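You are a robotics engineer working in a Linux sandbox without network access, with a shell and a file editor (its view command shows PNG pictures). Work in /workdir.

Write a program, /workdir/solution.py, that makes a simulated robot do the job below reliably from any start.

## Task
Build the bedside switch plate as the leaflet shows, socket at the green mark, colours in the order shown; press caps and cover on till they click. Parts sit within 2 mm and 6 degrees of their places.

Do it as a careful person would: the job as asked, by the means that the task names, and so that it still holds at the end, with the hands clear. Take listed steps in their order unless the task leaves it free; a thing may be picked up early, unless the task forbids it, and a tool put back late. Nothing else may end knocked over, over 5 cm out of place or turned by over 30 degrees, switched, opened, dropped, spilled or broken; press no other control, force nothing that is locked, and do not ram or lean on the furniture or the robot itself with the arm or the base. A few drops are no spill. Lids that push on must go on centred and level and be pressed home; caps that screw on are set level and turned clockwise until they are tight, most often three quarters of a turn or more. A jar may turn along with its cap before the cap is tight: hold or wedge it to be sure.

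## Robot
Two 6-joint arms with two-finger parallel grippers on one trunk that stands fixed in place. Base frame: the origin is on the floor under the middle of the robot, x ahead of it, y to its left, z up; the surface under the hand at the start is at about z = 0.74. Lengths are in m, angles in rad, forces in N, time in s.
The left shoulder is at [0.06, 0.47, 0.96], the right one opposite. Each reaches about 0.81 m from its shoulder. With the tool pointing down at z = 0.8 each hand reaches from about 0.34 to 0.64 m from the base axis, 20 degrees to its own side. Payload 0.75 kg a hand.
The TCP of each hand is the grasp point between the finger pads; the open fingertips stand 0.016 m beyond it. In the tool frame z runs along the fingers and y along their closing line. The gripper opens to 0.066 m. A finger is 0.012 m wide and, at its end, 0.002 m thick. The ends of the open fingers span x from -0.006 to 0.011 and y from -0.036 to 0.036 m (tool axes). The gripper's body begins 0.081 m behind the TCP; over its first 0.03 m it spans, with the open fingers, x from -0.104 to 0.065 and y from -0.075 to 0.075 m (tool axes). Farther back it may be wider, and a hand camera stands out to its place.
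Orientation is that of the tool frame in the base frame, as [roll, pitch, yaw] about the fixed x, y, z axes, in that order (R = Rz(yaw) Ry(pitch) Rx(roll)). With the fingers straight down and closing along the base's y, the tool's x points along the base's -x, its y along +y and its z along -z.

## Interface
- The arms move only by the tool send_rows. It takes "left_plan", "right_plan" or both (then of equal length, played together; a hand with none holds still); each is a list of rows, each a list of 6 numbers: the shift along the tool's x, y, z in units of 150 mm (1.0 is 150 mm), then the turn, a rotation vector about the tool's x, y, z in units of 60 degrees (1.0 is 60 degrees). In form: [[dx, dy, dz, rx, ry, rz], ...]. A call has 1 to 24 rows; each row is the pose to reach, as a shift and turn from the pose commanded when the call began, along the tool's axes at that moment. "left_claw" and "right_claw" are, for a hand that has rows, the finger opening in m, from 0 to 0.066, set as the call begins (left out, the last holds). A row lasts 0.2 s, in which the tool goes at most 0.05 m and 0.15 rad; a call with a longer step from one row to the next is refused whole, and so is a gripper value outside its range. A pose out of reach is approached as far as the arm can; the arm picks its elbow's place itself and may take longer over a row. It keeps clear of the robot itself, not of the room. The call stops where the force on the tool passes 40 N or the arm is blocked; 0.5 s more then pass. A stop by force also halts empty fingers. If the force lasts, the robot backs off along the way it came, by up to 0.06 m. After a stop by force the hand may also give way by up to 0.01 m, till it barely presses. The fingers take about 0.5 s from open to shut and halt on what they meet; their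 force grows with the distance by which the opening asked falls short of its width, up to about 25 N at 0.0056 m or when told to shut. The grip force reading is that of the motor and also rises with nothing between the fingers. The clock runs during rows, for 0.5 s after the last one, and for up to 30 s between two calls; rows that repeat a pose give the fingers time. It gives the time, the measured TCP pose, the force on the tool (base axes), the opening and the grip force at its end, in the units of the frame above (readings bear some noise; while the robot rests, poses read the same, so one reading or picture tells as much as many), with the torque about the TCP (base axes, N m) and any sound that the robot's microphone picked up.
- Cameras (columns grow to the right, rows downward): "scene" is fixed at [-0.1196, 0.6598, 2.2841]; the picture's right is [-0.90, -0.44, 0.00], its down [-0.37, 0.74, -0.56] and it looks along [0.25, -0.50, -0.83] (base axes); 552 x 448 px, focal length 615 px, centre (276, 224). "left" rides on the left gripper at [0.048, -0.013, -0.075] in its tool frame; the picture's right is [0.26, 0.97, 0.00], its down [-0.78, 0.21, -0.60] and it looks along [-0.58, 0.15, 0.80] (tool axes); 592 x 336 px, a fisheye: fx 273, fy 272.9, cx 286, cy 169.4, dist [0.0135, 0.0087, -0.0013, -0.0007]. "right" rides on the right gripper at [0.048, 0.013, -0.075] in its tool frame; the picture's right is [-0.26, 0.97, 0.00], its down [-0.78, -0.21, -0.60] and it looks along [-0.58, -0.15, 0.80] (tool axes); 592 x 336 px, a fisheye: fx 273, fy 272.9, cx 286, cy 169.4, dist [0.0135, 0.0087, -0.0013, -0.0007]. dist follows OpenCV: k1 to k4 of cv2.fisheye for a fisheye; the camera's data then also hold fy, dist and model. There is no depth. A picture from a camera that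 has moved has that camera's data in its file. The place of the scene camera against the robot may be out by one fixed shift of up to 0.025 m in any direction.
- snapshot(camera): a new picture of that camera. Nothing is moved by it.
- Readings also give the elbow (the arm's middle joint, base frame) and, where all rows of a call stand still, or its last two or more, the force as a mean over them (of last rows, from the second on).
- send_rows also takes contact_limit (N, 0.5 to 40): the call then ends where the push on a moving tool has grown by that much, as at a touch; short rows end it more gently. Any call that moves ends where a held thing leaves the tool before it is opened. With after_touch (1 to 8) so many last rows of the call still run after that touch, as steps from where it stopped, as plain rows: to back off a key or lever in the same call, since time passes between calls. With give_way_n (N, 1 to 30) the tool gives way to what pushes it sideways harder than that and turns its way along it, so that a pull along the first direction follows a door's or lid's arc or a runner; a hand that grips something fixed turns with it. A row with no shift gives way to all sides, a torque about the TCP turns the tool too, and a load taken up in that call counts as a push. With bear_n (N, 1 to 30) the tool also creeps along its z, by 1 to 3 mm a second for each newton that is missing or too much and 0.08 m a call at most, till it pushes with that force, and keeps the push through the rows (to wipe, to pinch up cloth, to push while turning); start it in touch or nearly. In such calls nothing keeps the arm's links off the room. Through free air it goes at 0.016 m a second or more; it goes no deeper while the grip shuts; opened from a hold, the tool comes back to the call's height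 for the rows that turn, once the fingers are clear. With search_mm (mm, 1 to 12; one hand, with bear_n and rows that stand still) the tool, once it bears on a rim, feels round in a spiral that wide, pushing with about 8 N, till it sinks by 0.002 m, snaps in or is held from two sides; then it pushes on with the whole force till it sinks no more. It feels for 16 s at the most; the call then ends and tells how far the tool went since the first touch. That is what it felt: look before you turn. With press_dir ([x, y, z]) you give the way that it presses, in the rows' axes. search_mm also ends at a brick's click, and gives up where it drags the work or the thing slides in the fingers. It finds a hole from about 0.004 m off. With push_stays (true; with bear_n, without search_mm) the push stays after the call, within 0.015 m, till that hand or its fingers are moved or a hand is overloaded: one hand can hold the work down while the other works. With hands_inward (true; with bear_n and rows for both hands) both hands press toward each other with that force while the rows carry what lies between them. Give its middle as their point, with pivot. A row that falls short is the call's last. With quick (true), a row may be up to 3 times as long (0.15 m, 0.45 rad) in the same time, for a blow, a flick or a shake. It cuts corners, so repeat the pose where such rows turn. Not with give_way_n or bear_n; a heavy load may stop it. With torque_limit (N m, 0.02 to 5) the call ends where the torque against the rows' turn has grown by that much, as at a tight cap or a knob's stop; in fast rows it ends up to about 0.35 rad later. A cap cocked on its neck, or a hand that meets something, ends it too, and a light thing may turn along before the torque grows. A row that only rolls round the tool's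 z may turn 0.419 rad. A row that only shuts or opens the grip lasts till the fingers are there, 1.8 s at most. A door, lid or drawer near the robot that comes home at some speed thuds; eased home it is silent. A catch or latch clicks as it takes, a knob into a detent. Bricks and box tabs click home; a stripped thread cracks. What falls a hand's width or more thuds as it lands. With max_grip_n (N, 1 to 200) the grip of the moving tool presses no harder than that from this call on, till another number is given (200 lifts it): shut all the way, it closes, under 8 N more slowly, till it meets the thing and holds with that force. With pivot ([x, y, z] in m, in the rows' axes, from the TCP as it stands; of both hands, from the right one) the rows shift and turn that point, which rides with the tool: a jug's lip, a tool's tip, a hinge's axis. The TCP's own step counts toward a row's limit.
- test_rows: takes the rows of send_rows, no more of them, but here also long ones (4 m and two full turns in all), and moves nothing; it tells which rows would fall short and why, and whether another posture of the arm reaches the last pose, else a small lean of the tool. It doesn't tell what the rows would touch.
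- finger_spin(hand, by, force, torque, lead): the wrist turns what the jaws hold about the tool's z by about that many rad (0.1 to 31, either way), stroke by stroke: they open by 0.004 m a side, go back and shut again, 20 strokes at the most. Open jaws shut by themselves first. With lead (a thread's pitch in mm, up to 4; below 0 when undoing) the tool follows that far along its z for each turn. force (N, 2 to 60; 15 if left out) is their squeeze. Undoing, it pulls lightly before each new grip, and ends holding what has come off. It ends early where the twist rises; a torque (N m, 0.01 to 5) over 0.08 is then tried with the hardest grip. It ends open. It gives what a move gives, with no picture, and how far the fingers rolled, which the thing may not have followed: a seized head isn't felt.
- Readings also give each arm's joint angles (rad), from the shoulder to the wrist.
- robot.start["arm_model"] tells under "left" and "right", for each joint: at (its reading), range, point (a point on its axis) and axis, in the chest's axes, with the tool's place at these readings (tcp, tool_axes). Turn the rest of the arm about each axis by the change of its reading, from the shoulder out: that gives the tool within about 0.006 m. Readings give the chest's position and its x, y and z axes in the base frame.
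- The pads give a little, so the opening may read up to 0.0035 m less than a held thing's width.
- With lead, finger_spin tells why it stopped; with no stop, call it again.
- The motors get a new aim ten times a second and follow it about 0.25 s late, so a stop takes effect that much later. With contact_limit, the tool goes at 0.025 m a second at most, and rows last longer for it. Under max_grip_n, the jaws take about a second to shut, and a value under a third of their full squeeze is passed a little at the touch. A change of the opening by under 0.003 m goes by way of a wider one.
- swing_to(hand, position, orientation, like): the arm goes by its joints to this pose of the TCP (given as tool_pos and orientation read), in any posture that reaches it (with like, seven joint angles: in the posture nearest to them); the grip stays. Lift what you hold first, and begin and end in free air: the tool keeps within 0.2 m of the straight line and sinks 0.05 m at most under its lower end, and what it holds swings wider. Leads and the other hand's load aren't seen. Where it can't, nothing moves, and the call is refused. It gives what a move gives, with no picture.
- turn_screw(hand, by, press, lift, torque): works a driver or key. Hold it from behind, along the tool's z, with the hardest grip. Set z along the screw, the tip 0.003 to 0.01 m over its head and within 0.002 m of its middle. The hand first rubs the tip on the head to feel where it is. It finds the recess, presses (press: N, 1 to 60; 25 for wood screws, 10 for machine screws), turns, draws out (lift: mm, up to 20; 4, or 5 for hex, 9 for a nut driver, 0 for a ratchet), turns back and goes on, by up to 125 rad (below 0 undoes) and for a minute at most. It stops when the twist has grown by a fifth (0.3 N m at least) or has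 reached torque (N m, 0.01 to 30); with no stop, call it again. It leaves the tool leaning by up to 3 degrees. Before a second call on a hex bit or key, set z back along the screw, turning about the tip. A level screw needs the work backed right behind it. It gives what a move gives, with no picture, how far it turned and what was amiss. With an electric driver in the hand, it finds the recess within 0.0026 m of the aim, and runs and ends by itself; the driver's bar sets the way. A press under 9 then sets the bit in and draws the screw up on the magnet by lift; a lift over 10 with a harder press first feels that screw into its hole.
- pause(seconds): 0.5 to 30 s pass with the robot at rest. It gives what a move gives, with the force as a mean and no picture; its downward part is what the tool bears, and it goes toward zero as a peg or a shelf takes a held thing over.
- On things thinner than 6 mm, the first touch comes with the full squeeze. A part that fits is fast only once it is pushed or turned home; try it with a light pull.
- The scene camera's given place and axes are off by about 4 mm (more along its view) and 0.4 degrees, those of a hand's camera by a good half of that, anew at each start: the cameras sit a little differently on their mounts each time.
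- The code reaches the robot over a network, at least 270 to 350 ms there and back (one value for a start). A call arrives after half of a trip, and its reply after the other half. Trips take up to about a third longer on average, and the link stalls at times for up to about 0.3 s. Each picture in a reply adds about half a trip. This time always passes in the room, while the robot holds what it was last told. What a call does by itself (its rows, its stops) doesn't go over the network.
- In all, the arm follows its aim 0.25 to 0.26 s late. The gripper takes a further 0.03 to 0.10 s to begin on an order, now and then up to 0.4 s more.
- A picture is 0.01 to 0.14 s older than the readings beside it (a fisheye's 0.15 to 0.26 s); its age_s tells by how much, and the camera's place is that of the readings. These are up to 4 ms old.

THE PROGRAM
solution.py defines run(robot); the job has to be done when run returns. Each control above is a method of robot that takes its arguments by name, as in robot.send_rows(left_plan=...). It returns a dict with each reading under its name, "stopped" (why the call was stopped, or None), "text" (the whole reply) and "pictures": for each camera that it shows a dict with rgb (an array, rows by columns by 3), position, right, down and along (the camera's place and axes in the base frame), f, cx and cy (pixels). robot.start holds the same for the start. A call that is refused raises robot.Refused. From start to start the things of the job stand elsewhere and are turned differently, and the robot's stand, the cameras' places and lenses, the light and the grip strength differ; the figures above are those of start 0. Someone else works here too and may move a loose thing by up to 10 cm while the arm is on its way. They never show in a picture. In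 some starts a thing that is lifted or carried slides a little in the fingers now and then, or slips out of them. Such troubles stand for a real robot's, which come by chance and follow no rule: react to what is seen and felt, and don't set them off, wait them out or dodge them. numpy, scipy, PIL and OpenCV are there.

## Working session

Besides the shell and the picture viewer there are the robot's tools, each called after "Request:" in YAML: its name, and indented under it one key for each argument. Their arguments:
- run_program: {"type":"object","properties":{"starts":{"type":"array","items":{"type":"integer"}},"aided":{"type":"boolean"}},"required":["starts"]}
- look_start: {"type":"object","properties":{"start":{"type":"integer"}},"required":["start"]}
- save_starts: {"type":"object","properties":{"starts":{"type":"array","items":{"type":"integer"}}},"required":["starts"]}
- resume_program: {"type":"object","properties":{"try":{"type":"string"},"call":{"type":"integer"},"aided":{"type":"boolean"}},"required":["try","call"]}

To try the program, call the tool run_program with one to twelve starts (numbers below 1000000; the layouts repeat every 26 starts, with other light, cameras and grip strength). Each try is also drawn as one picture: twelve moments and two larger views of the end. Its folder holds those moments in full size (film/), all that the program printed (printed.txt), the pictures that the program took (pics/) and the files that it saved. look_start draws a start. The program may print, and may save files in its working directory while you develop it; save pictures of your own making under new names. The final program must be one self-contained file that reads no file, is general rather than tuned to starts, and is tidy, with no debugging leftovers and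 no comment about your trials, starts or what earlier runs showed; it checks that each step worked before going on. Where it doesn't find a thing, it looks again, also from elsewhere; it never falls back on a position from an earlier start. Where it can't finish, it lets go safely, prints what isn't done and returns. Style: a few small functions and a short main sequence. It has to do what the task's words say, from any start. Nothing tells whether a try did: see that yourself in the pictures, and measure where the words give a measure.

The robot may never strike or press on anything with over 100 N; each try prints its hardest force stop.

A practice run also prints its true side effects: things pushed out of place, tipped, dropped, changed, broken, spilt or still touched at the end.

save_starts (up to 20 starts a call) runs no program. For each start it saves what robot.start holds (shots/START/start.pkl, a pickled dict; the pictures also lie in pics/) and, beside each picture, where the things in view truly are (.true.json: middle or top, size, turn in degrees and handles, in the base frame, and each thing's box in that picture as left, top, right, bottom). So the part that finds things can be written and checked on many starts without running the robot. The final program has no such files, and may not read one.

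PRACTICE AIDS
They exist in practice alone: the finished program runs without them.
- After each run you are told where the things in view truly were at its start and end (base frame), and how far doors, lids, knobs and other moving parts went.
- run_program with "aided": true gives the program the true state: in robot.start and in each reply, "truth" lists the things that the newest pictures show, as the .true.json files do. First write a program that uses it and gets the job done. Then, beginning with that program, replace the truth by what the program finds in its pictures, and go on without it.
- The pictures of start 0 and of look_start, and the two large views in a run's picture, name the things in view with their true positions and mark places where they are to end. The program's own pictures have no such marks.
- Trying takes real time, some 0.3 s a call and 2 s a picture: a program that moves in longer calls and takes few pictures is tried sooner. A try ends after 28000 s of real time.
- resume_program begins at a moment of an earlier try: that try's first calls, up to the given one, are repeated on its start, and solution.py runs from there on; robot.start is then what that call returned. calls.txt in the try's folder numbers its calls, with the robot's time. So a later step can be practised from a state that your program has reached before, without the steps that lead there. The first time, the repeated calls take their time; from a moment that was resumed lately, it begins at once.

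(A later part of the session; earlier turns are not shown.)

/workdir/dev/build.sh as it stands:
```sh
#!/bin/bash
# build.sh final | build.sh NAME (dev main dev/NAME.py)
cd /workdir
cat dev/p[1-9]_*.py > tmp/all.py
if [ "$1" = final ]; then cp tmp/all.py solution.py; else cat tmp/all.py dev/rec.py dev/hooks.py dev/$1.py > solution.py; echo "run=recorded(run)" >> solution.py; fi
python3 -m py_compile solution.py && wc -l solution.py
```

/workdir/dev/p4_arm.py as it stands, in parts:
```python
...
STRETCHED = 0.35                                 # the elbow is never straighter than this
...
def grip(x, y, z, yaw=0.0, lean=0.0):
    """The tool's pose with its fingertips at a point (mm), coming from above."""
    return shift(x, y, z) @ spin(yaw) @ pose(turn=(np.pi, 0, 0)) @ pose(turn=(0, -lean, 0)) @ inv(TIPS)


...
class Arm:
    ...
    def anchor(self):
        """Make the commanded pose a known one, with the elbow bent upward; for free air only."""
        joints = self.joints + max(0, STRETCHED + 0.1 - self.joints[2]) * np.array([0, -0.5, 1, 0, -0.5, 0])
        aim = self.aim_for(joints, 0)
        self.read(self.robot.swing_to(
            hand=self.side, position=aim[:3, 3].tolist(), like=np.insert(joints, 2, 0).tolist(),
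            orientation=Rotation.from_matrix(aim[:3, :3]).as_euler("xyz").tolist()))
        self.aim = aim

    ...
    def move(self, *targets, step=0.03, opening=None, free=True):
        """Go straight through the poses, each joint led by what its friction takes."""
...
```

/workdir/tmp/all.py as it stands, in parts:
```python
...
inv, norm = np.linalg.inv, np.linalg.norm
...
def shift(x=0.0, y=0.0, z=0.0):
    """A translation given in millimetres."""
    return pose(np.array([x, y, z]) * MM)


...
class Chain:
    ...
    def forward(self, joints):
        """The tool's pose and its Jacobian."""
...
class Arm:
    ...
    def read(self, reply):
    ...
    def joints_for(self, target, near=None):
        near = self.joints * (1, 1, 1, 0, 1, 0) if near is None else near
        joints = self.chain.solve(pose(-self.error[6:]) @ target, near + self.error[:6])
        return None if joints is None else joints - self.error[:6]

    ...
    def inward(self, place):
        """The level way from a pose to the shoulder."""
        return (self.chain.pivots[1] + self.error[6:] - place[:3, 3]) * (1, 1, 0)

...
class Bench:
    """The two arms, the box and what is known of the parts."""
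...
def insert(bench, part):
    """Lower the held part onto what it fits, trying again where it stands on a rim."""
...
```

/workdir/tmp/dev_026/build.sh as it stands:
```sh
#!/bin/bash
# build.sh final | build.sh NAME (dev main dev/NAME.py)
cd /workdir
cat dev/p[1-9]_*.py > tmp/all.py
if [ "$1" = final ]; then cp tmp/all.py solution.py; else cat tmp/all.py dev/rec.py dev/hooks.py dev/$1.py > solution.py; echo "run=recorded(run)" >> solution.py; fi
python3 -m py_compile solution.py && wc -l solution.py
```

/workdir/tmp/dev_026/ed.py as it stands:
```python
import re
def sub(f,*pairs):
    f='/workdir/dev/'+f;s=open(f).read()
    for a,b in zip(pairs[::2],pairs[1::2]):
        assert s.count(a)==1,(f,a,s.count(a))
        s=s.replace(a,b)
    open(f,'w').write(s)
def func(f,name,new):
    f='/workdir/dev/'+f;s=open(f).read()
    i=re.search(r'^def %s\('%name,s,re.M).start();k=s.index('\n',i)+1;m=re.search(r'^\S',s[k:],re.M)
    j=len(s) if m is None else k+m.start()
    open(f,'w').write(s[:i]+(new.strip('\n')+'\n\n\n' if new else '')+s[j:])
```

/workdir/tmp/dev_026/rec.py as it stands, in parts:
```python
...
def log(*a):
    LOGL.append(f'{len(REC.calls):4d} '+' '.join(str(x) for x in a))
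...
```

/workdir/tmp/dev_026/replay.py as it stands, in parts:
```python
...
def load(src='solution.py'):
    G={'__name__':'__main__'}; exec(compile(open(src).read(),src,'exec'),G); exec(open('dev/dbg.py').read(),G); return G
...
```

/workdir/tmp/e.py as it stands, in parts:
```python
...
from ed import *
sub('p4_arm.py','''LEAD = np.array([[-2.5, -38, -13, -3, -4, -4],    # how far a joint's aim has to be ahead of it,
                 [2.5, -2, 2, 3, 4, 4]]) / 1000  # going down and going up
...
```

```bash
cd /workdir; cat dev/p1_base.py dev/p2_shapes.py
```

```text
"""Builds the bedside switch plate: grid frame, modules, caps and cover.

Every thing is a wire model that is fitted to the edges in the hand cameras'
pictures. The back box is the landmark on which both arms calibrate themselves.
The right hand assembles; the left one brings it the modules it cannot reach.
"""
from dataclasses import dataclass
from functools import cached_property
from itertools import product

import cv2
import numpy as np
from scipy.spatial.transform import Rotation

MM, DEG = 1e-3, np.pi / 180
TABLE_Z = 0.74
QUARTERS = np.arange(-1, 3) * np.pi / 2
inv, norm = np.linalg.inv, np.linalg.norm


class Trouble(Exception):
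    """A step did not work out."""


# ---------------------------------------------------------------- poses (4 x 4)

def pose(position=(0, 0, 0), turn=(0, 0, 0)):
    result = np.eye(4)
    result[:3, :3] = Rotation.from_rotvec(turn).as_matrix()
    result[:3, 3] = position
    return result


def placed(position, axes):
    return pose(position, Rotation.from_matrix(np.transpose(axes)).as_rotvec())


def shift(x=0.0, y=0.0, z=0.0):
    """A translation given in millimetres."""
    return pose(np.array([x, y, z]) * MM)


def raised(frame, millimetres):
    return shift(z=millimetres) @ frame


def upright(frame):
    return frame[2, 2] > 0.5


def on_table(frame):
    return frame[2, 3] < TABLE_Z + 0.02 and upright(frame)


def spin(angle):
    return pose(turn=(0, 0, angle))


def yaw_of(frame):
    return np.arctan2(frame[1, 0], frame[0, 0])


def apply(frame, points):
    return points @ frame[:3, :3].T + frame[:3, 3]


def gap(start, end):
    """Shift and rotation vector, in base axes, that lead from one pose to another."""
    turn = Rotation.from_matrix(end[:3, :3] @ start[:3, :3].T).as_rotvec()
    return np.r_[end[:3, 3] - start[:3, 3], turn]


def times_near(frame, others):
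    """How many of the other poses are much the same as this one."""
    return sum(norm(gap(frame, other) / np.repeat([0.018, 20 * DEG], 3)) < 1 for other in others)


def about(centre, twist):
    """The motion that turns about a point and then shifts."""
    return pose(centre + twist[:3], twist[3:]) @ pose(-centre)


def nudged(frame, twist):
    return about(frame[:3, 3], twist) @ frame


def between(start, end, step, turn_step):
    """Poses on the straight way to end, no farther apart than the given steps."""
    twist = gap(start, end)
    count = int(max(norm(twist[:3]) / step, norm(twist[3:]) / turn_step)) + 1
    return [nudged(start, twist * i / count) for i in range(1, count + 1)]


def doubt(millimetres, degrees, axes=np.eye(4)):
    """Covariance of a pose, from its standard deviations along the given axes."""
    turn = np.kron(np.eye(2), axes[:3, :3])
    spread = np.r_[np.ones(3) * millimetres * MM, np.ones(3) * degrees * DEG]
    return turn @ np.diag(spread ** 2) @ turn.T


# ---------------------------------------------------------------- the parts
# Sizes are in mm. A part's origin is the middle of its underside; x runs along
# the row of modules, away from the socket, and y away from the green mark.

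def block(half_x, half_y, bottom, top, x=0.0, y=0.0):
    return np.array([[x - half_x, x + half_x], [y - half_y, y + half_y], [bottom, top]])


def loop(corners):
    return list(zip(corners, np.roll(corners, -1, axis=0)))


def outline(solid, level=1):
    """The edges round a block's top (level 1) or underside (level 0)."""
    x, y, z = solid
    return loop([(x[i], y[j], z[level]) for i, j in ((0, 0), (1, 0), (1, 1), (0, 1))])


def wire(solid):
    low, high = outline(solid, 0), outline(solid, 1)
    return low + high + [(a[0], b[0]) for a, b in zip(low, high)]


def ring(x, y, z, radius):
    return loop([(x + 1.08 * radius * np.cos(a), y + 1.08 * radius * np.sin(a), z)
                 for a in np.arange(8) * np.pi / 4])


class Shape:
    """Blocks that hide what lies behind them, and points along the edges that show."""

    def __init__(self, solids, lines, step=2.0):
        self.solids = np.array(solids).reshape(-1, 3, 2) * MM
        points, tangents = [], []
        for a, b in np.array(lines, float):
            count = max(1, round(norm(b - a) / step))
            points += [a + (b - a) * (i + 0.5) / count for i in range(count)]
            tangents += [(b - a) / norm(b - a)] * count
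        self.points, self.tangents = np.array(points) * MM, np.array(tangents)
        self.half = self.solids[:, :2, 1].max(0, initial=0)
        self.height = self.solids[:, 2, 1].max(initial=0)

    def core(self, share):
        """Its points, shrunk toward its middle."""
        return share * self.points + (0, 0, (1 - share) * self.height / 2)

    def tipped(self, roll, pitch):
        """Its pose from the ground under its middle, when it has tipped over by these degrees."""
        frame = pose(turn=(roll * DEG, pitch * DEG, 0)) @ pose((0, 0, -self.height / 2))
        return raised(frame, -apply(frame, self.points)[:, 2].min() / MM)


PITCH = 22.2
BOX_TOP, FRAME_TOP, FLANGE_FOOT, FLANGE_TOP, CAP_TOP, REST_TOP = 52.0, 5.0, 24.5, 26.5, 12.0, 12.0
PRINT_TOP = CAP_TOP + 0.25
DRIFT = 0.8   # a part comes down this much farther from the robot than it is aimed
GREEN_MARK = block(23.8, 7, 12, 14, -67.5, -53.6)


def box_shape():
    body, board = block(113.9, 39.1, 12, BOX_TOP), block(136, 62.1, 0, 12)
    lines = wire(body) + outline(board) + outline(GREEN_MARK) + outline(block(94.9, 36.3, 0, BOX_TOP))
    for x in (-126, 126):
        lines += ring(x, -52.1, 13.4, 4.1) + ring(x, 52.1, 13.4, 4.1)
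    return Shape([body, board], lines, 3.0)


def frame_shape():
    plate = block(115, 40, 0, FRAME_TOP)
    lines = outline(plate) + ring(-104, 0, FRAME_TOP, 2.5) + ring(104, 0, FRAME_TOP, 2.5)
    ribs = np.array([-4, -2, -1, 0, 1, 2, 3, 4]) * PITCH
    for a, b in zip(ribs, ribs[1:]):
        lines += outline(block((b - a) / 2 - 0.9, 20.5, 0, FRAME_TOP, (a + b) / 2))
    return Shape([plate], lines, 3.0)


def module_shape(extra):
    body = block(9.6 + extra, 19.8, 0.8, FLANGE_FOOT)
    flange = block(10.9 + extra, 22.05, FLANGE_FOOT, FLANGE_TOP)
    boss = block(6.9 + extra, 14.85, FLANGE_TOP, 34.2)
    return Shape([body, flange, boss], wire(body) + outline(flange) + wire(boss))


def cap_shape(extra, marks):
    body = block(10.4 + extra, 21.8, 0, CAP_TOP)
    return Shape([body], wire(body) + marks)


def cover_shape():
    solids = [solid for side in (-1, 1) for solid in (
        block(119, 10.4, 4, 10, 0, 34.2 * side), block(119, 9, 0, 10, 0, 35 * side), block(13.5, 44, 4, 10, 105.5 * side))]
    lower = outline(block(89.9, 23.9, 0, 0))[::2] + outline(block(90.9, 23.5, 0, 4))[1::2]
    return Shape(solids, outline(block(119.5, 44.7, 0, 10)) + outline(block(89.9, 23.5, 0, 10)) + lower, 3.0)


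def sheet_shape():
    """The leaflet with its panels and its picture from above, from the middle of its foot."""
    sheet = block(212, 152, -2, 0, 0, 152)
    lines = outline(sheet) + outline(block(70.5, 33.5, 0, 0, 130.5, 44)) + outline(block(62.5, 24, 0, 0, 130.5, 44))
    lines += [((-203, y, 0), (203, y, 0)) for y in (97, 186)] + [((51, 8, 0), (51, 97, 0))]
    lines += [((x, low, 0), (x, 275, 0)) for x, low in ((-203, 8), (-101.5, 8), (0, 97), (101.5, 97), (203, 97))]
    return Shape([sheet], lines, 6.0)


def finger_corners(opening, side):
    """Corners of a finger's outline as its camera sees it, in tool axes (mm)."""
    corners = np.array([(-22.4, 5.55, -40), (-2.05, -0.05, 16.6), (7.55, -0.05, 16.6),
                        (7.55, 2.6, 16.6), (15.05, 18, -20)])
    return (corners + (0, opening / MM / 2, 0)) * (1, side, 1)


def fingers_shape(opening):
    fingers = [finger_corners(opening, side) for side in (-1, 1)]
    return Shape([], [corners[i:i + 2] for corners in fingers for i in (0, 1, 3)], 1.0)


BOX, FRAME, COVER, SHEET = box_shape(), frame_shape(), cover_shape(), sheet_shape()
TRUNK = Shape([block(135, 250, 0, 1500)], [])
LANE = Shape([block(135, 40, 0, 20)], [])   # what a hand that leans far needs of the table
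SHEET_WITH_MARGIN = Shape([block(230, 170, -2, 18, 0, 152)], [])
REST = [(Shape([bar], wire(bar)), shift(x, 0, -REST_TOP))
        for x, bar in ((-94, block(6, 50, 0, REST_TOP)), (0, block(94, 6, 0, 4)), (94, block(6, 50, 0, REST_TOP)))]


@dataclass(eq=False)
class Part:
    name: str
    shape: Shape
    seat: np.ndarray          # its place, from the box
    entry: np.ndarray         # its pose, from its place, as it meets what it fits on
    stroke: tuple             # its last way in the fingers once it has entered (mm)
    pinch: np.ndarray         # the block that the fingers grip
    tint: tuple = (1, 1, 1)   # its hue beside the table's
    dark: bool = False
    symbol: tuple = ()        # spots (x, y) on its top that stand out from it
    clicks: bool = False
    pose: np.ndarray = None
    stand: np.ndarray = None  # where it last stood on the table
    lost: np.ndarray = None   # where it was before it slipped out of the hand or went missing
    seated: bool = False
    mistaken: tuple = ()      # poses at which it was sought in vain
    tried: tuple = ()         # tool poses at which it was reached for

    @property
    def plate(self):
        return self.shape in (FRAME, COVER)

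    @property
    def may_lean(self):
        return self.plate and self.lost is not None

    def rests(self):
        """The poses, from the table under it, in which it may be found."""
        if self.plate:
            return [shift(z=level) for level in ((3, 16, 32, BOX_TOP + 10) if self.may_lean else [REST_TOP])]
        may_lie = not (self.clicks or self.lost is None)
        return [np.eye(4)] + [self.shape.tipped(*by) for by in ((85, 0), (0, 87), (180, 0)) if may_lie]

    def doubt(self, frame, millimetres, degrees):
        """Covariance of a guess at its pose."""
        height, roll, pitch = (1.5 * millimetres, 2 * degrees, degrees) if self.may_lean else (0.7, 0.3, 0.3)
        return doubt((millimetres, millimetres, height), (roll, pitch, degrees), spin(yaw_of(frame)))

    def lose(self, frame):
        self.pose, self.lost = None, frame


def module(name, slot, wide=0, **looks):
    extra = wide * PITCH / 2
    return Part(name, module_shape(extra), shift(slot * PITCH, 0, BOX_TOP + FRAME_TOP - FLANGE_FOOT),
                shift(0, -DRIFT, FLANGE_FOOT), (0, 0, -5), block(10.9 + extra, 22.05, 13, FLANGE_TOP), **looks)


def cap(name, slot, wide=0, rings=(), marks=(), **looks):
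    extra, foot = wide * PITCH / 2, BOX_TOP + FRAME_TOP + FLANGE_TOP - FLANGE_FOOT
    marks = [*marks, *(line for x, y, radius in rings for line in ring(x, y, PRINT_TOP, radius))]
    return Part(name, cap_shape(extra, marks), shift(slot * PITCH, 0, foot),
                shift(0, -DRIFT, 8), (0, 0, 0), block(10.4 + extra, 21.8, 2, CAP_TOP), clicks=True, **looks)


def leaflet():
    """The parts in the order of the leaflet's steps."""
    black = dict(dark=True, symbol=((0, -4.6), (0, 4.6)), rings=((0, -4.6, 3), (0, 4.6, 3)))
    holes = [(x, y, radius + rim) for x, y, radius in ((0, 11.7, 3.4), (-10.6, -9.2, 2.3), (10.6, -9.2, 2.3))
             for rim in (0, 1.5)]
    blade = np.array([(0, 0, PRINT_TOP), (7.2, -3.1, PRINT_TOP), (7.2, 3.1, PRINT_TOP)])
    fan = [line for quarter in range(4) for line in loop(apply(spin(quarter * np.pi / 2), blade))]
    corner_first = shift(4.2, -25.5, 16) @ pose(turn=np.radians((15, 2.7, -0.5))) @ shift(y=23.9)
    return [
        Part("grid frame", FRAME, shift(z=BOX_TOP), shift(0.5, -DRIFT, 7), (0, 0, -7), block(PITCH + 0.9, 20, -5.5, FRAME_TOP)),
        module("socket module", -3, wide=1, dark=True),
        *[module("switch module", slot - 1.5, tint=(1, 0.95, 0.77)) for slot in range(5)],
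        module("lamp module", 3.5, tint=(1, 0.77, 0.1)),
        cap("socket face", -3, wide=1, dark=True, rings=holes),
        cap("red rocker", -1.5, tint=(1, 0.2, 0.1), rings=((0, 0, 4.3), (0, 0, 5.8))),
        cap("black rocker", -0.5, **black),
        cap("white rocker", 0.5, tint=(1, 0.98, 0.88), symbol=((0, 0),), rings=((0, 0, 2.3),)),
        cap("blue rocker", 1.5, tint=(0.14, 0.51, 1), marks=fan),
        cap("black rocker", 2.5, **black),
        cap("orange lens", 3.5, tint=(1, 0.51, 0.05)),
        Part("cover plate", COVER, shift(z=BOX_TOP + FRAME_TOP), corner_first, (-4.5, 7.5, 0),
             block(20, 10.6, -3, 10, 0, 34.1), dark=True, clicks=True),
    ]
```

```bash
cd /workdir; cat dev/p3_view.py dev/p5_find.py
```

```text
# ---------------------------------------------------------------- seeing

def hidden(points, eye, shape, frame, margin):
    """Which points have a solid of the shape, grown by the margin, before them."""
    back = inv(frame)
    start = apply(back, points)[:, None]
    way = apply(back, eye) - start + 1e-12
    low = (shape.solids[:, :, 0] - margin - start) / way
    high = (shape.solids[:, :, 1] + margin - start) / way
    return (np.minimum(low, high).max(2).clip(0) < np.maximum(low, high).min(2)).any(1)


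class View:
    """One picture of a hand camera, with the camera's pose."""

    def __init__(self, picture, camera):
        self.camera = camera
        self.image = cv2.GaussianBlur(picture["rgb"].astype(np.float32), (0, 0), 0.7)
        self.focal = np.array([picture["f"], picture["fy"]])
        self.centre = np.array([picture["cx"], picture["cy"]]) - 0.5
        self.lens = np.r_[picture["dist"][::-1], 1.0]
        self.free = np.zeros(self.image.shape[:2], np.float32)
        cv2.circle(self.free, tuple(self.centre.astype(int)), int(1.07 * picture["f"]), 1, -1)
        self.free[:3] = self.free[-3:] = self.free[:, :3] = self.free[:, -3:] = 0
        self.unclaimed = np.ones_like(self.free)

    def project(self, points):
        local = apply(inv(self.camera), points)
        radius = norm(local[..., :2], axis=-1, keepdims=True) + 1e-12
        angle = np.minimum(np.arctan2(radius, local[..., 2:]), 1.7)
        bent = angle * np.polyval(self.lens, angle ** 2)
        return self.centre + self.focal * local[..., :2] * bent / radius

    @staticmethod
    def sample(image, pixels, how=cv2.INTER_CUBIC):
        grid = pixels.astype(np.float32).reshape(len(pixels), -1, 2)
        values = cv2.remap(image, grid, None, how, borderMode=cv2.BORDER_REPLICATE)
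        return values.reshape(pixels.shape[:-1] + image.shape[2:])

    def shows(self, points, things=(), blockers=()):
        """Which points are in the picture, not behind the things and not even nearly behind the blockers."""
        seen = self.sample(self.free, self.project(points), cv2.INTER_NEAREST) > 0
        for group, margin in ((things, -0.1 * MM), (blockers, 1.5 * MM)):
            for shape, frame in group:
                seen[seen] = ~hidden(points[seen], self.camera[:3, 3], shape, frame, margin)
        return seen

    def mask_fingers(self, tool, opening):
        for side in (-1, 1):
            outward = np.array([0, opening / MM / 2, 0])
            root = (np.array([(-33, 8, -70), (-25, 38, -70), (19, 27, -40)]) + outward) * (1, side, 1)
            knuckle = np.array([(x, y, z) for y in (13, 40) for x, z in
                                ((-30, -75), (14, -36), (22, -38), (27, -45), (26, -56), (5, -72))])
            for corners in (np.vstack([finger_corners(opening, side), root]),
                            (knuckle + outward) * (1, side, 1)):
                cloud = np.linspace(corners[:, None], corners[None], 5).reshape(-1, 3)
                hull = cv2.convexHull(self.project(apply(tool, cloud * MM)).round().astype(np.int32))
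                cv2.fillConvexPoly(self.free, hull, 0)
                cv2.polylines(self.free, [hull], True, 0, 5)

    def visible(self, things, blockers=()):
        """Edge points and directions of the (shape, pose) pairs that nothing hides."""
        points = np.vstack([apply(frame, shape.points) for shape, frame in things])
        tangents = np.vstack([shape.tangents @ frame[:3, :3].T for shape, frame in things])
        seen = self.shows(points, things, blockers)
        return points[seen], tangents[seen]

    def claim(self, things, blockers):
        """Keep the edges of known things out of later fits."""
        points, tangents = self.visible(things, blockers)
        strokes = self.project(np.stack([points - 1.5 * MM * tangents, points + 1.5 * MM * tangents], 1))
        cv2.polylines(self.unclaimed, list(strokes.round().astype(np.int32)), False, 0, 3)

    def edges_across(self, pixels, alongs, normals, reach):
        """For every half pixel along each normal: the nearest edge's offset and weight."""
        steps = np.arange(-reach - 1, reach + 1.25, 0.5)
        line = pixels[:, None] + steps[:, None] * normals[:, None]
        profile = np.mean([self.sample(self.image, line + aside * alongs[:, None]) for aside in range(-2, 3)], axis=0)
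        slope = norm(profile[:, 2:] - profile[:, :-2], axis=2)
        before, here, after = slope[:, :-2], slope[:, 1:-1], slope[:, 2:]
        contrast = here / (0.38 * profile[:, 2:-2].mean(2) + 22)
        peak = (here > before) & (here >= after) & (contrast > 0.025)
        offset = steps[2:-2] + 0.25 * np.clip((before - after) / (before - 2 * here + after - 1e-6), -1, 1)
        weight = peak * contrast ** 2 / (contrast ** 2 + 0.06 ** 2)
        weight *= self.sample(self.unclaimed, line[:, 2:-2], cv2.INTER_NEAREST)
        index = np.arange(peak.shape[1])
        below = np.maximum.accumulate(np.where(peak, index, -999), axis=1)
        above = np.minimum.accumulate(np.where(peak, index, 999)[:, ::-1], axis=1)[:, ::-1]
        nearest = np.where(index - below < above - index, below, above).clip(0, index[-1])
        return np.take_along_axis(offset, nearest, 1), np.take_along_axis(weight, nearest, 1)

    def align(self, things, centre, covariance, blockers=(), starts=80):
        """The motion about centre that lays the things' edges on the picture's.

        Returns it as a twist, with the share of edges that match and the
        information matrix of the fit.
        """
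        twist, prior = np.zeros(6), inv(covariance)
        scatter = np.random.default_rng(0).normal(size=(starts, 6)) @ np.linalg.cholesky(covariance).T
        scatter[0] = 0
        for guesses, widths in ((scatter, (4, 3, 2, 1.5, 1, 1, 0.7)),
                                (scatter[:starts // 4 + 1] * 0.2, (2, 1.5, 1, 0.7, 0.7)),
                                (scatter[:1] * 0, (0.7, 0.7, 0.7))):
            motion = about(centre, twist)
            points, tangents = self.visible([(shape, motion @ frame) for shape, frame in things], blockers)
            if len(points) < 20:
                return np.zeros(6), 0.0, np.zeros((6, 6))
            pixels = self.project(points)
            flow = np.stack([self.project(points + d * 1e-5) - pixels for d in np.eye(3)], 2) / 1e-5
            alongs = np.einsum("nij,nj->ni", flow, tangents) * MM
            normals = alongs[:, ::-1] * (1, -1) / norm(alongs, axis=1, keepdims=True)
            push = np.einsum("ni,nij->nj", normals, flow)
            jacobian = np.hstack([push, np.cross(points - centre - twist[:3], push)])
            squares = (jacobian[:, :, None] * jacobian[:, None]).reshape(-1, 36)
            reach = int(min(60, np.abs(guesses @ jacobian.T).max() + 5))
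            offsets, weights = self.edges_across(pixels, alongs, normals, reach)
            rows = np.arange(len(points))
            for width in widths:
                moved = guesses @ jacobian.T
                columns = (2 * (moved + reach)).round().astype(int).clip(0, 4 * reach)
                miss = offsets[rows, columns] - moved
                trust = weights[rows, columns] * np.exp(-0.5 * (miss / width) ** 2)
                information = (trust @ squares).reshape(-1, 6, 6)
                pull = (trust * miss) @ jacobian - (twist + guesses) @ prior
                guesses = guesses + np.linalg.solve(information + prior, pull[..., None])[..., 0]
            total = twist + guesses
            best = np.argmax(trust.sum(1) - 0.5 * ((total @ prior) * total).sum(1))
            twist = total[best]
        return twist, trust[best].mean(), information[best]

    def fit(self, shape, frame, covariance, blockers=(), centre=None, starts=80):
        """A thing's pose, refined from a guess, and how well it matches."""
        centre = frame[:3, 3] if centre is None else centre
        twist, match, _ = self.align([(shape, frame)], centre, covariance, blockers, starts)
        return about(centre, twist) @ frame, match

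    @cached_property
    def white(self):
        """The colour of the lit table."""
        pixels = self.image[::4, ::4][self.free[::4, ::4] > 0]
        order = np.argsort(pixels.sum(1))
        return pixels[order[int(0.7 * len(order)):int(0.9 * len(order))]].mean(0)

    def colours(self, points, blockers=()):
        """The colours at those points that the picture shows, beside the table's."""
        return (self.sample(self.image, self.project(points))[self.shows(points, (), blockers)] + 4) / (self.white + 4)

    def candidates(self, shape, rest, count):
        """Likely poses of a shape that has this pose from the table under it, best first."""
        points, tangents = apply(rest, shape.points), shape.tangents @ rest[:3, :3].T
        cell, heights = (3 if shape.half[0] > 0.05 else 1.5) * MM, points[:, 2].round(3)
        span, middle = np.arange(-120, 120) * cell, self.camera[:3, 3] + 0.12 * self.camera[:3, 2]
        ground = np.dstack(np.meshgrid(middle[0] + span, middle[1] + span))
        level = (np.abs(tangents[:, 2]) < 0.1) & (heights > 0.75 * heights.max())
        size = int(norm(points[level, :2], axis=1).max() / cell) + 2
        layers = {}
        for height in np.unique(heights[level]):
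            plane = np.dstack([ground, np.full(ground.shape[:2], TABLE_Z + height)])
            flat = self.sample(self.image, self.project(plane))
            dy, dx = np.gradient(flat, axis=(0, 1)) / (0.25 * flat.mean(2, keepdims=True) + 55)
            grain = ((dx + 1j * dy) ** 2).sum(2)
            grain *= self.shows(plane) / (np.abs(grain) + 0.06 ** 2)
            layers[height] = [cv2.GaussianBlur(part.astype(np.float32), (0, 0), 0.8)
                              for part in (grain.real, grain.imag)]
        yaws = np.arange(-np.pi, 0 if upright(rest) else np.pi, 2.2 / size)
        scores = np.zeros((len(yaws),) + ground.shape[:2], np.float32)
        for score, yaw in zip(scores, yaws):
            for height, layer in layers.items():
                chosen = level & (heights == height)
                x, y, _ = (apply(spin(yaw), points[chosen]) / cell).round().astype(int).T + size
                expected = -(apply(spin(yaw), tangents[chosen]) @ (1, 1j, 0)) ** 2
                for part, values in zip(layer, (expected.real, expected.imag)):
                    kernel = np.zeros((2 * size + 1,) * 2, np.float32)
                    np.add.at(kernel, (y, x), values / level.sum())
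                    score += cv2.filter2D(part, -1, kernel, borderType=cv2.BORDER_CONSTANT)
        top = scores.max(0)
        peaks = np.argwhere((top == cv2.dilate(top, np.ones((9, 9)))) & (top > 0.08))
        peaks = sorted(map(tuple, peaks), key=lambda at: -top[at])[:count]
        return [pose((*ground[at], TABLE_Z)) @ spin(yaws[scores[:, at[0], at[1]].argmax()]) @ rest for at in peaks]



# ---------------------------------------------------------------- finding things

def likeness(view, part, frame, blockers=()):
    """How much the hue, shade and symbol at a pose are the part's, from 0 to 1."""
    inside = view.colours(apply(frame, part.shape.core(0.8)), blockers)
    if part.shape is FRAME or len(inside) < 20:
        return 1
    least_glare = np.argsort(inside.min(1))[len(inside) // 6:len(inside) // 3]
    body = inside[least_glare].mean(0)
    shade = body.max()
    hue = np.abs(body / shade - part.tint).max() * min(1, shade / 0.4)
    faults = [hue / 0.42, (shade - 0.17) / 0.27] if part.dark else [hue / 0.29, (0.3 - shade) / 0.19]
    if part.symbol:
        spots = view.colours(apply(frame, np.array([(x * MM, y * MM, part.shape.height) for x, y in part.symbol])))
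        faults += list(1 - np.abs(np.log(spots.sum(1) / body.sum())) / 0.8)
    return np.exp(-np.sum(np.clip(faults, 0, None) ** 4))


def gleam(view, shape, frame, blockers):
    """How bright the brighter spots of a thing at this pose are, beside the table."""
    shades = view.colours(apply(frame, shape.core(0.9)), blockers).max(1)
    return np.percentile(shades, 90) if len(shades) else 1


def judge(views, part, frame):
    """How much better the part matches at a place than beside it in the nearest views, and its pose."""
    points = apply(frame, part.shape.points)
    views = [view for view in views if view.shows(points).mean() > (0.5 if part.plate else 0.75)]
    views, scores = sorted(views, key=lambda view: norm(gap(view.camera, frame)[:3]))[:4], []
    narrow, wide = doubt((1.3, 1.3, 0.7), (0.3, 0.3, 1)), part.doubt(frame, 2.5, 4)
    for view in views[:2] * part.may_lean:
        frame, _ = max((view.fit(part.shape, frame @ pose(turn=(roll, 0, 0)), 2 * wide) for roll in (-0.3, 0, 0.3)),
                       key=lambda fit: fit[1])
    for view in views:
        fitted, match = view.fit(part.shape, frame, narrow if scores else wide, starts=30)
        frame = frame if scores else fitted
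        scores.append(match * likeness(view, part, fitted))
        if scores[0] < 0.1:
            break
    score = sum(scores) / max(1.5, len(scores) + 0.2)
    if score < 0.38:
        return 0, frame
    clutter = [view.fit(part.shape, shift(22 * np.cos(way), 22 * np.sin(way)) @ frame, narrow, starts=10)[1]
               for view in views[:2] for way in yaw_of(frame) + QUARTERS]
    return score - 0.7 * np.mean(clutter) - 0.05 * (not upright(frame)), frame


def sightings(views, part):
    """Where the views show a thing like the part: scores and poses."""
    guesses = []
    for view, rest in product(views, part.rests()):
        for guess in view.candidates(part.shape, rest, 4 if part.plate else 20):
            if not any(norm(gap(guess, other) * (1, 1, 1, 0, 0, 0.015)) < 0.004 for other in guesses):
                guesses.append(guess)
    return [found for found in (judge(views, part, guess) for guess in guesses) if found[0] > 0.19]


def clearance(points, things):
    """How far the points keep from the things, each taken as a block down to the table."""
    least = np.full(points.shape[:-1], np.inf)
    for shape, frame in things:
        local = apply(inv(frame), points)
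        beside = (np.abs(local[..., :2]) - shape.half).max(-1)
        least = np.minimum(least, np.maximum(beside, local[..., 2] - shape.height))
    return least.min(-1)


def box_in(view):
    """The pose that fits the back box with its green mark best, and how well."""
    best = None, 0
    for seen in view.candidates(BOX, np.eye(4), 4):
        for wide in (14, 5):
            fits = [view.fit(BOX, seen @ shift(x, y), doubt(0.7 * wide, 3), starts=150)
                    for x in (-wide, 0, wide) for y in (-wide, 0, wide)]
            seen, match = max(fits, key=lambda fit: fit[1] * (fit[0][2, 2] > np.cos(9 * DEG)))
        marks = view.colours(apply(seen, np.linspace(*GREEN_MARK.T, 9) * MM))
        if match > best[1] and any(green > 1.05 * max(red, blue) for red, green, blue in marks):
            best = seen, match
    return best


def find_box(arm, stations):
    """Where the arm sees the back box, and the view."""
    for station in stations:
        arm.move(station, step=0.04, opening=66)
        view = arm.look()
        seen, match = box_in(view)
        if match > 0.65:
            return seen, view
    raise Trouble(f"the {arm.side} hand does not see the back box")


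def find_sheet(views, box):
    """The leaflet that leans somewhere behind the box, as a list of obstacles."""
    best, most = [], 0.4
    for x in range(-160, 161, 16):
        guesses = [box @ shift(x, y) @ spin(yaw) @ pose(turn=(62 * DEG, 0, 0))
                   for y in range(90, 180, 17) for yaw in (-0.15, -0.05, 0.05, 0.15)]
        frame, _ = max((views[0].fit(SHEET, guess, doubt((7, 7, 0.5), (0.2, 0.4, 2.5)), [(BOX, box)])
                        for guess in guesses), key=lambda fit: fit[1])
        match = np.mean([view.fit(SHEET, frame, doubt((4, 4, 1), (0.2, 0.5, 1)), [(BOX, box)])[1] for view in views])
        if match > most:
            best, most = [(SHEET_WITH_MARGIN, frame)], match
    return best
```

```bash
cd /workdir; python3 - <<'E'
import pickle
s,c=pickle.load(open('runs/037_start243/log.pkl','rb'))
print(s['left_joint angles'],s['left_tool_pos'],s['left_elbow'])
for i,(n,kw,d) in enumerate(c[:15]):
    if n=='swing_to' and kw['hand']=='right': continue
    print(i+1,n,[round(x,2) for x in kw.get('like',[])],d['left_joint angles'],d['left_tool_pos'],d['left_contact_force'],d['stopped'])
print(s['arm_model']['left']['range'])
import glob
seen=[]
for f in sorted(glob.glob('runs/03[057]_*/log.pkl')+glob.glob('runs/029_*/log.pkl')):
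    s,c=pickle.load(open(f,'rb'))
    seen.append((s['left_joint angles'][3],f.split('/')[1],s['right_joint angles'][3]))
print(sorted(seen)[:12])
E
```

```text
[1.159, 1.021, 0.0, 0.187, 0.0, 1.95, 1.159] [0.2857, -0.0475, 0.9723] [0.175, 0.207, 1.0661]
1 swing_to [1.16, 0.89, 0.0, 0.45, 0.0, 1.82, 1.16] [1.159, 1.077, 0.0, 0.035, 0.0, 2.037, 1.157] [0.284, -0.0433, 0.9827] [7.0, -16.9, 10.4] None
3 send_rows [] [1.148, 1.077, 0.0, 0.031, 0.002, 2.08, 1.148] [0.2861, -0.0333, 0.9839] [-1.2, 2.4, -1.2] stopped in row 9 (left hand): the arm was blocked; the commanded pose is now the measured one
4 swing_to [1.15, 0.87, 0.0, 0.45, 0.0, 1.87, 1.15] [1.148, 1.059, 0.0, 0.033, 0.002, 2.084, 1.148] [0.2852, -0.0318, 0.9932] [6.8, -16.9, 10.6] None
6 send_rows [] [1.136, 1.059, 0.0, 0.031, 0.002, 2.129, 1.138] [0.2879, -0.0211, 0.9943] [1.2, -1.4, 1.4] stopped in row 9 (left hand): the arm was blocked; the commanded pose is now the measured one
7 swing_to [1.14, 0.85, 0.0, 0.45, 0.0, 1.92, 1.14] [1.136, 1.04, 0.0, 0.035, 0.002, 2.133, 1.138] [0.2872, -0.0192, 1.004] [7.6, -14.9, 10.9] None
9 send_rows [] [1.126, 1.04, 0.0, 0.038, 0.002, 2.166, 1.127] [0.2893, -0.0113, 1.0038] [-3.7, 11.5, -5.7] stopped in row 9 (left hand): the arm was blocked; the commanded pose is now the measured one
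10 swing_to [1.13, 0.84, 0.0, 0.45, 0.0, 1.96, 1.13] [1.126, 1.026, 0.0, 0.033, 0.002, 2.175, 1.127] [0.2884, -0.0092, 1.0125] [7.8, -15.8, 11.7] None
12 send_rows [] [1.087, 1.025, 0.0, 0.035, -0.003, 2.211, 1.082] [0.3036, 0.0071, 1.0135] [5.7, -9.8, 4.8] stopped in row 8 (left hand): the arm was blocked; the commanded pose is now the measured one
13 swing_to [1.09, 0.82, 0.0, 0.45, -0.0, 2.0, 1.08] [1.087, 1.004, 0.0, 0.044, -0.003, 2.211, 1.082] [0.3027, 0.0084, 1.0224] [8.7, -15.4, 10.8] None
15 send_rows [] [0.915, 0.061, 0.0, 1.778, 0.003, 1.304, 0.908] [0.2834, 0.1792, 0.9761] [8.6, -12.0, 1.2] None
[[-3.05433, 3.05433], [-1.81514, 1.22173], [0.0, 0.0], [0.03491, 3.10669], [-3.05433, 3.05433], [-1.8326, 2.19911], [-3.05433, 3.05433]]
[(0.187, '035_start243', 2.079), (0.187, '037_start243', 2.079), (0.222, '035_start258', 1.85), (0.26, '037_start263', 1.689), (0.297, '035_start248', 1.974), (0.347, '029_start209', 1.885), (0.375, '029_start206', 1.822), (0.424, '035_start234', 1.709), (0.452, '035_start238', 2.047), (0.466, '037_start266', 1.794), (0.499, '037_start262', 1.625), (0.501, '030_start217', 1.827)]
```

```bash
cd /workdir; python3 - <<'E'
import sys
sys.path.insert(0,'dev')
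from ed import *
sub('p4_arm.py','max(0, STRETCHED + 0.1 - self.joints[2])','max(0, 0.85 - self.joints[2])')
E
cat dev/m3.py | head -50; cat > dev/m6.py <<'E'
def run(robot):
    b=Bench(robot)
    print(b.left.joints.round(2)); b.left.anchor(); print(b.left.joints.round(2), b.left.reply['stopped'], b.left.reply['left_tool_pos'])
    b.left.move(grip(280, 180, 960, np.pi), step=0.04); print(b.left.joints.round(2))
E
dev/build.sh m6
```

```text
def _rec(o,b):
    if b.busy.load:
        for c in (b.busy.side,'scene'):
            REC.snapshot(camera=c);DATA.append(dict(kind='extra'))
    log('NOTE recover');return o(b)
_fn('recover',_rec)
def _po(o,b,part,*a):
    n=len(REC.calls);r=o(b,part,*a);log('NOTE','p%d:%d:%d'%(a[0],r,len(REC.calls)-n-3));return r
_fn('press',_po)
def _si(o,views,part,*a):
    r=o(views,part,*a);log('SIGHT',part.name,' '.join('%d'%(100*s)+fmt(gap(np.eye(4),f)[[0,1,5]]*U[[0,1,5]],0) for s,f in sorted(r,key=lambda r:-r[0])[:14]));return r
_fn('sightings',_si)
def _fs(o,views,box):
    r=o(views,box);log('SHEET',r and fmt(np.r_[(inv(box)@r[0][1])[:2,3]*1e3,yaw_of(inv(box)@r[0][1])/DEG],0));return r
_fn('find_sheet',_fs)
def _run(o,robot):
    o(robot);REC.snapshot(camera='scene') if type(REC.robot).__name__!='Offline' else 0
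_fn('run',_run)
def _ps(o,b,part,*a):
    r=o(b,part,*a)
    if not r: return r
    spot,arm,hold,width=r
    log('PLAN',part.name,arm.side,'lean%d s%d'%(round(np.degrees(np.arccos(-hold[2,2]))),1e3*(spin(-yaw_of(hold))@hold@TIPS)[0,3]),'yaw%d'%round(yaw_of(hold)/DEG),fmt(spot[:2,3]*1e3,0),
        'room %d %d'%(1e3*b.room(apply(part.pose@hold,approach_points(width)),part)[0],1e3*b.room(apply(spot@hold,hand_points(width+9)),part)[0]),
        'slack %.2f %.2f'%(arm.slack(part.pose@hold),arm.slack(spot@hold)));return r
_fn('plan_shift',_ps)
1451 solution.py
```

Request:
run_program:
  starts: [243,258]
  aided: true

```text
start 243: the program ran to its end; ended at 5 s after 2 calls; force stops 0; side effects: none; picture: runs/038_start243/film.png
truly, at the start (base frame, m): grid frame middle [0.302, -0.027, 0.754], turned -83.0 degrees; wide socket module middle [0.627, -0.011, 0.757], turned -116.0 degrees; pilot lamp module middle [0.547, -0.009, 0.757], turned -83.0 degrees; switch module middle [0.424, -0.003, 0.757], turned -85.0 degrees; switch module middle [0.424, 0.076, 0.757], turned -66.0 degrees; switch module middle [0.432, 0.168, 0.757], turned -121.0 degrees; switch module middle [0.311, 0.147, 0.757], turned -74.0 degrees; switch module middle [0.63, 0.14, 0.757], turned -102.0 degrees; socket face middle [0.515, -0.473, 0.746], turned -67.0 degrees; orange lens middle [0.405, -0.465, 0.746], turned -79.0 degrees; red rocker middle [0.449, -0.562, 0.746], turned -76.0 degrees; black rocker middle [0.542, -0.409, 0.746], turned -95.0 degrees; white rocker middle [0.27, -0.496, 0.746], turned -92.0 degrees; blue rocker middle [0.382, -0.529, 0.746], turned -120.0 degrees; black rocker middle [0.437, -0.361, 0.746], turned -103.0 degrees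; cover plate middle [0.308, -0.321, 0.757], turned -88.0 degrees
truly, at the end (base frame, m): grid frame middle [0.302, -0.027, 0.754], turned -83.0 degrees; wide socket module middle [0.627, -0.011, 0.757], turned -116.0 degrees; pilot lamp module middle [0.547, -0.009, 0.757], turned -83.0 degrees; switch module middle [0.424, -0.003, 0.757], turned -85.0 degrees; switch module middle [0.424, 0.076, 0.757], turned -66.0 degrees; switch module middle [0.432, 0.168, 0.757], turned -121.0 degrees; switch module middle [0.311, 0.147, 0.757], turned -74.0 degrees; switch module middle [0.63, 0.14, 0.757], turned -102.0 degrees; socket face middle [0.515, -0.473, 0.746], turned -67.0 degrees; orange lens middle [0.405, -0.465, 0.746], turned -79.0 degrees; red rocker middle [0.449, -0.562, 0.746], turned -76.0 degrees; black rocker middle [0.542, -0.409, 0.746], turned -95.0 degrees; white rocker middle [0.27, -0.496, 0.746], turned -92.0 degrees; blue rocker middle [0.382, -0.529, 0.746], turned -120.0 degrees; black rocker middle [0.437, -0.361, 0.746], turned -103.0 degrees; cover plate middle [0.308, -0.321, 0.757], turned -88.0 degrees
[1.16 1.02 0.19 0.   1.95 1.16]
[1.16 0.93 0.35 0.   1.89 1.16] None [0.2828, -0.0405, 0.9797]
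EXC Trouble('the left arm stopped: stopped in row 9 (left hand): the arm was blocked; the commanded pose is now the measured one')

start 258: the program ran to its end; ended at 4 s after 2 calls; force stops 0; side effects: none; picture: runs/038_start258/film.png
truly, at the start (base frame, m): grid frame middle [0.304, -0.038, 0.754], turned -93.0 degrees; wide socket module middle [0.6, 0.041, 0.757], turned -83.0 degrees; pilot lamp module middle [0.49, 0.044, 0.757], turned -73.0 degrees; switch module middle [0.421, 0.028, 0.757], turned -92.0 degrees; switch module middle [0.503, 0.096, 0.757], turned -113.0 degrees; switch module middle [0.405, 0.112, 0.757], turned -89.0 degrees; switch module middle [0.286, 0.136, 0.757], turned -66.0 degrees; switch module middle [0.617, 0.131, 0.757], turned -64.0 degrees; socket face middle [0.512, -0.478, 0.746], turned -106.0 degrees; orange lens middle [0.406, -0.457, 0.746], turned -67.0 degrees; red rocker middle [0.425, -0.519, 0.746], turned -79.0 degrees; black rocker middle [0.544, -0.397, 0.746], turned -101.0 degrees; white rocker middle [0.358, -0.515, 0.746], turned -98.0 degrees; blue rocker middle [0.445, -0.574, 0.746], turned -95.0 degrees; black rocker middle [0.428, -0.385, 0.746], turned -83.0 degrees; cover plate middle [0.309, -0.313, 0.757], turned -94.0 degrees
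truly, at the end (base frame, m): grid frame middle [0.304, -0.038, 0.754], turned -93.0 degrees; wide socket module middle [0.6, 0.041, 0.757], turned -83.0 degrees; pilot lamp module middle [0.49, 0.044, 0.757], turned -73.0 degrees; switch module middle [0.421, 0.028, 0.757], turned -92.0 degrees; switch module middle [0.503, 0.096, 0.757], turned -113.0 degrees; switch module middle [0.405, 0.112, 0.757], turned -89.0 degrees; switch module middle [0.286, 0.136, 0.757], turned -66.0 degrees; switch module middle [0.617, 0.131, 0.757], turned -64.0 degrees; socket face middle [0.512, -0.478, 0.746], turned -106.0 degrees; orange lens middle [0.406, -0.457, 0.746], turned -67.0 degrees; red rocker middle [0.425, -0.519, 0.746], turned -79.0 degrees; black rocker middle [0.544, -0.397, 0.746], turned -101.0 degrees; white rocker middle [0.358, -0.515, 0.746], turned -98.0 degrees; blue rocker middle [0.445, -0.574, 0.746], turned -95.0 degrees; black rocker middle [0.428, -0.385, 0.746], turned -83.0 degrees; cover plate middle [0.309, -0.313, 0.757], turned -94.0 degrees
[1.16 1.   0.22 0.   1.93 1.16]
[1.16 0.72 0.83 0.   1.63 1.16] None [0.273, -0.0207, 0.9532]
[0.91 0.06 1.77 0.   1.31 0.91]
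```

```bash
cd /workdir; python3 - <<'E'
import pickle, numpy as np
np.set_printoptions(precision=3,suppress=True,linewidth=200)
for r in ('038_start243','038_start258'):
    s,c=pickle.load(open(f'runs/{r}/log.pkl','rb'))
    for n,kw,d in c:
        print(n,{k:np.array(v) if k!='hand' else v for k,v in kw.items()} if n=='swing_to' else np.array(kw['left_plan'])[:3]); print([l for l in d['text'].split('\n') if not l.startswith(('right','chest'))])
E
```

```text
swing_to {'hand': 'left', 'position': array([ 0.274, -0.019,  0.98 ]), 'like': array([1.159, 0.689, 0.   , 0.85 , 0.   , 1.619, 1.159]), 'orientation': array([-3.126,  0.007, -3.141])}
['t: 1.7', 'left_tool_pos: [0.2828, -0.0405, 0.9797]', 'left_orientation: [3.115, -0.011, 3.141]', 'left_contact_force: [7.5, -17.7, 10.6]', 'left_moment: [-0.25, -0.12, 0.02]', 'left_opening: 0.066', 'left_grasp_force: 0.0', 'left_joint angles: [1.159, 1.084, 0.0, 0.033, 0.0, 2.053, 1.157]', 'left_elbow: [0.1773, 0.2011, 1.0479]']
send_rows [[-0.069  0.111 -0.165  0.009 -0.007  0.003]
 [-0.07   0.356 -0.145  0.009 -0.01   0.003]
 [-0.07   0.601 -0.127  0.01  -0.012  0.003]]
['t: 4.8', 'left_tool_pos: [0.2805, -0.0342, 0.98]', 'left_orientation: [3.085, -0.023, -3.141]', 'left_contact_force: [0.2, -0.6, 0.0]', 'left_moment: [-0.15, 0.06, -0.02]', 'left_opening: 0.066', 'left_grasp_force: 0.0', 'left_joint angles: [1.159, 1.084, 0.0, 0.031, -0.002, 2.087, 1.157]', 'left_elbow: [0.1773, 0.2011, 1.0479]', "left joints allow a turn about the tool's z of: [4.189, -1.745]", 'stops so far: 1', 'stopped in row 9 (left hand): the arm was blocked; the commanded pose is now the measured one']
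swing_to {'hand': 'left', 'position': array([ 0.273, -0.02 ,  0.979]), 'like': array([1.161, 0.691, 0.   , 0.85 , 0.   , 1.618, 1.159]), 'orientation': array([-3.127,  0.007,  3.14 ])}
['t: 1.6', 'left_tool_pos: [0.273, -0.0207, 0.9532]', 'left_orientation: [3.108, -0.016, -3.14]', 'left_contact_force: [12.3, -26.4, 4.5]', 'left_moment: [0.28, 0.03, 0.01]', 'left_opening: 0.066', 'left_grasp_force: 0.1', 'left_joint angles: [1.161, 0.717, 0.0, 0.833, 0.002, 1.627, 1.161]', 'left_elbow: [0.157, 0.2479, 1.1468]']
send_rows [[-0.024  0.222 -0.014  0.002 -0.004 -0.001]
 [-0.033  0.446 -0.026  0.004 -0.006 -0.   ]
 [-0.043  0.669 -0.039  0.006 -0.009  0.   ]]
['t: 4.3', 'left_tool_pos: [0.2838, 0.1787, 0.9773]', 'left_orientation: [3.14, -0.004, 3.136]', 'left_contact_force: [9.3, -12.6, 2.6]', 'left_moment: [0.31, 0.08, -0.02]', 'left_opening: 0.066', 'left_grasp_force: 0.1', 'left_joint angles: [0.915, 0.063, 0.0, 1.773, 0.002, 1.309, 0.908]', 'left_elbow: [0.108, 0.4078, 1.2559]', "left joints allow a turn about the tool's z of: [3.84, -2.094]"]
```

```bash
cd /workdir; cat > dev/m6.py <<'E'
def run(robot):
    b=Bench(robot); a=b.left
    t=grip(280, 180, 960, np.pi); j=a.joints_for(t)
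    print(j.round(2))
    a.read(robot.swing_to(hand='left',position=t[:3,3].tolist(),like=np.insert(j,2,0).tolist(),orientation=Rotation.from_matrix(t[:3,:3]).as_euler('xyz').tolist()))
    print(a.reply['left_joint angles'],a.reply['left_tool_pos'],a.reply['stopped'],a.reply['t'])
E
dev/build.sh m6
```

```text
1453 solution.py
```

Request:
run_program:
  starts: [243]
  aided: true

```text
start 243: the program ran to its end; ended at 3 s after 1 calls; force stops 0; side effects: none; picture: runs/039_start243/film.png
truly, at the start (base frame, m): grid frame middle [0.302, -0.027, 0.754], turned -83.0 degrees; wide socket module middle [0.627, -0.011, 0.757], turned -116.0 degrees; pilot lamp module middle [0.547, -0.009, 0.757], turned -83.0 degrees; switch module middle [0.424, -0.003, 0.757], turned -85.0 degrees; switch module middle [0.424, 0.076, 0.757], turned -66.0 degrees; switch module middle [0.432, 0.168, 0.757], turned -121.0 degrees; switch module middle [0.311, 0.147, 0.757], turned -74.0 degrees; switch module middle [0.63, 0.14, 0.757], turned -102.0 degrees; socket face middle [0.515, -0.473, 0.746], turned -67.0 degrees; orange lens middle [0.405, -0.465, 0.746], turned -79.0 degrees; red rocker middle [0.449, -0.562, 0.746], turned -76.0 degrees; black rocker middle [0.542, -0.409, 0.746], turned -95.0 degrees; white rocker middle [0.27, -0.496, 0.746], turned -92.0 degrees; blue rocker middle [0.382, -0.529, 0.746], turned -120.0 degrees; black rocker middle [0.437, -0.361, 0.746], turned -103.0 degrees; cover plate middle [0.308, -0.321, 0.757], turned -88.0 degrees
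truly, at the end (base frame, m): grid frame middle [0.302, -0.027, 0.754], turned -83.0 degrees; wide socket module middle [0.627, -0.011, 0.757], turned -116.0 degrees; pilot lamp module middle [0.547, -0.009, 0.757], turned -83.0 degrees; switch module middle [0.424, -0.003, 0.757], turned -85.0 degrees; switch module middle [0.424, 0.076, 0.757], turned -66.0 degrees; switch module middle [0.432, 0.168, 0.757], turned -121.0 degrees; switch module middle [0.311, 0.147, 0.757], turned -74.0 degrees; switch module middle [0.63, 0.14, 0.757], turned -102.0 degrees; socket face middle [0.515, -0.473, 0.746], turned -67.0 degrees; orange lens middle [0.405, -0.465, 0.746], turned -79.0 degrees; red rocker middle [0.449, -0.562, 0.746], turned -76.0 degrees; black rocker middle [0.542, -0.409, 0.746], turned -95.0 degrees; white rocker middle [0.27, -0.496, 0.746], turned -92.0 degrees; blue rocker middle [0.382, -0.529, 0.746], turned -120.0 degrees; black rocker middle [0.437, -0.361, 0.746], turned -103.0 degrees; cover plate middle [0.308, -0.321, 0.757], turned -88.0 degrees
[0.92 0.06 1.78 0.   1.3  0.91]
[1.091, 1.049, 0.0, 0.035, 0.0, 2.11, 1.089] [0.3112, -0.013, 0.9985] None 2.7
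```

```bash
cd /workdir; cat > dev/m6.py <<'E'
def run(robot):
    b=Bench(robot); a=b.left
    e=np.arange(0,0.6,0.01); print('straight',e[np.argmax([norm((a.chain.forward(np.r_[a.joints[:2],x,0,a.joints[4],0])[0]@shift(z=-190))[:3,3]-a.chain.pivots[1]) for x in e])])
    for k in range(4):
        out=-a.reading[:3,:3].T@a.inward(a.reading)*0.04/0.15
        for s in (1,-2):
            a.read(robot.send_rows(left_plan=[list(out*s/2)+[0,0,0],list(out*s)+[0,0,0]]))
            print(s,a.reply['left_joint angles'],a.reply['left_tool_pos'],a.reply['stopped'],a.reply['text'].split('\n')[-1][:100])
        if a.reply['left_joint angles'][3]>0.4: break
E
dev/build.sh m6
```

```text
1456 solution.py
```

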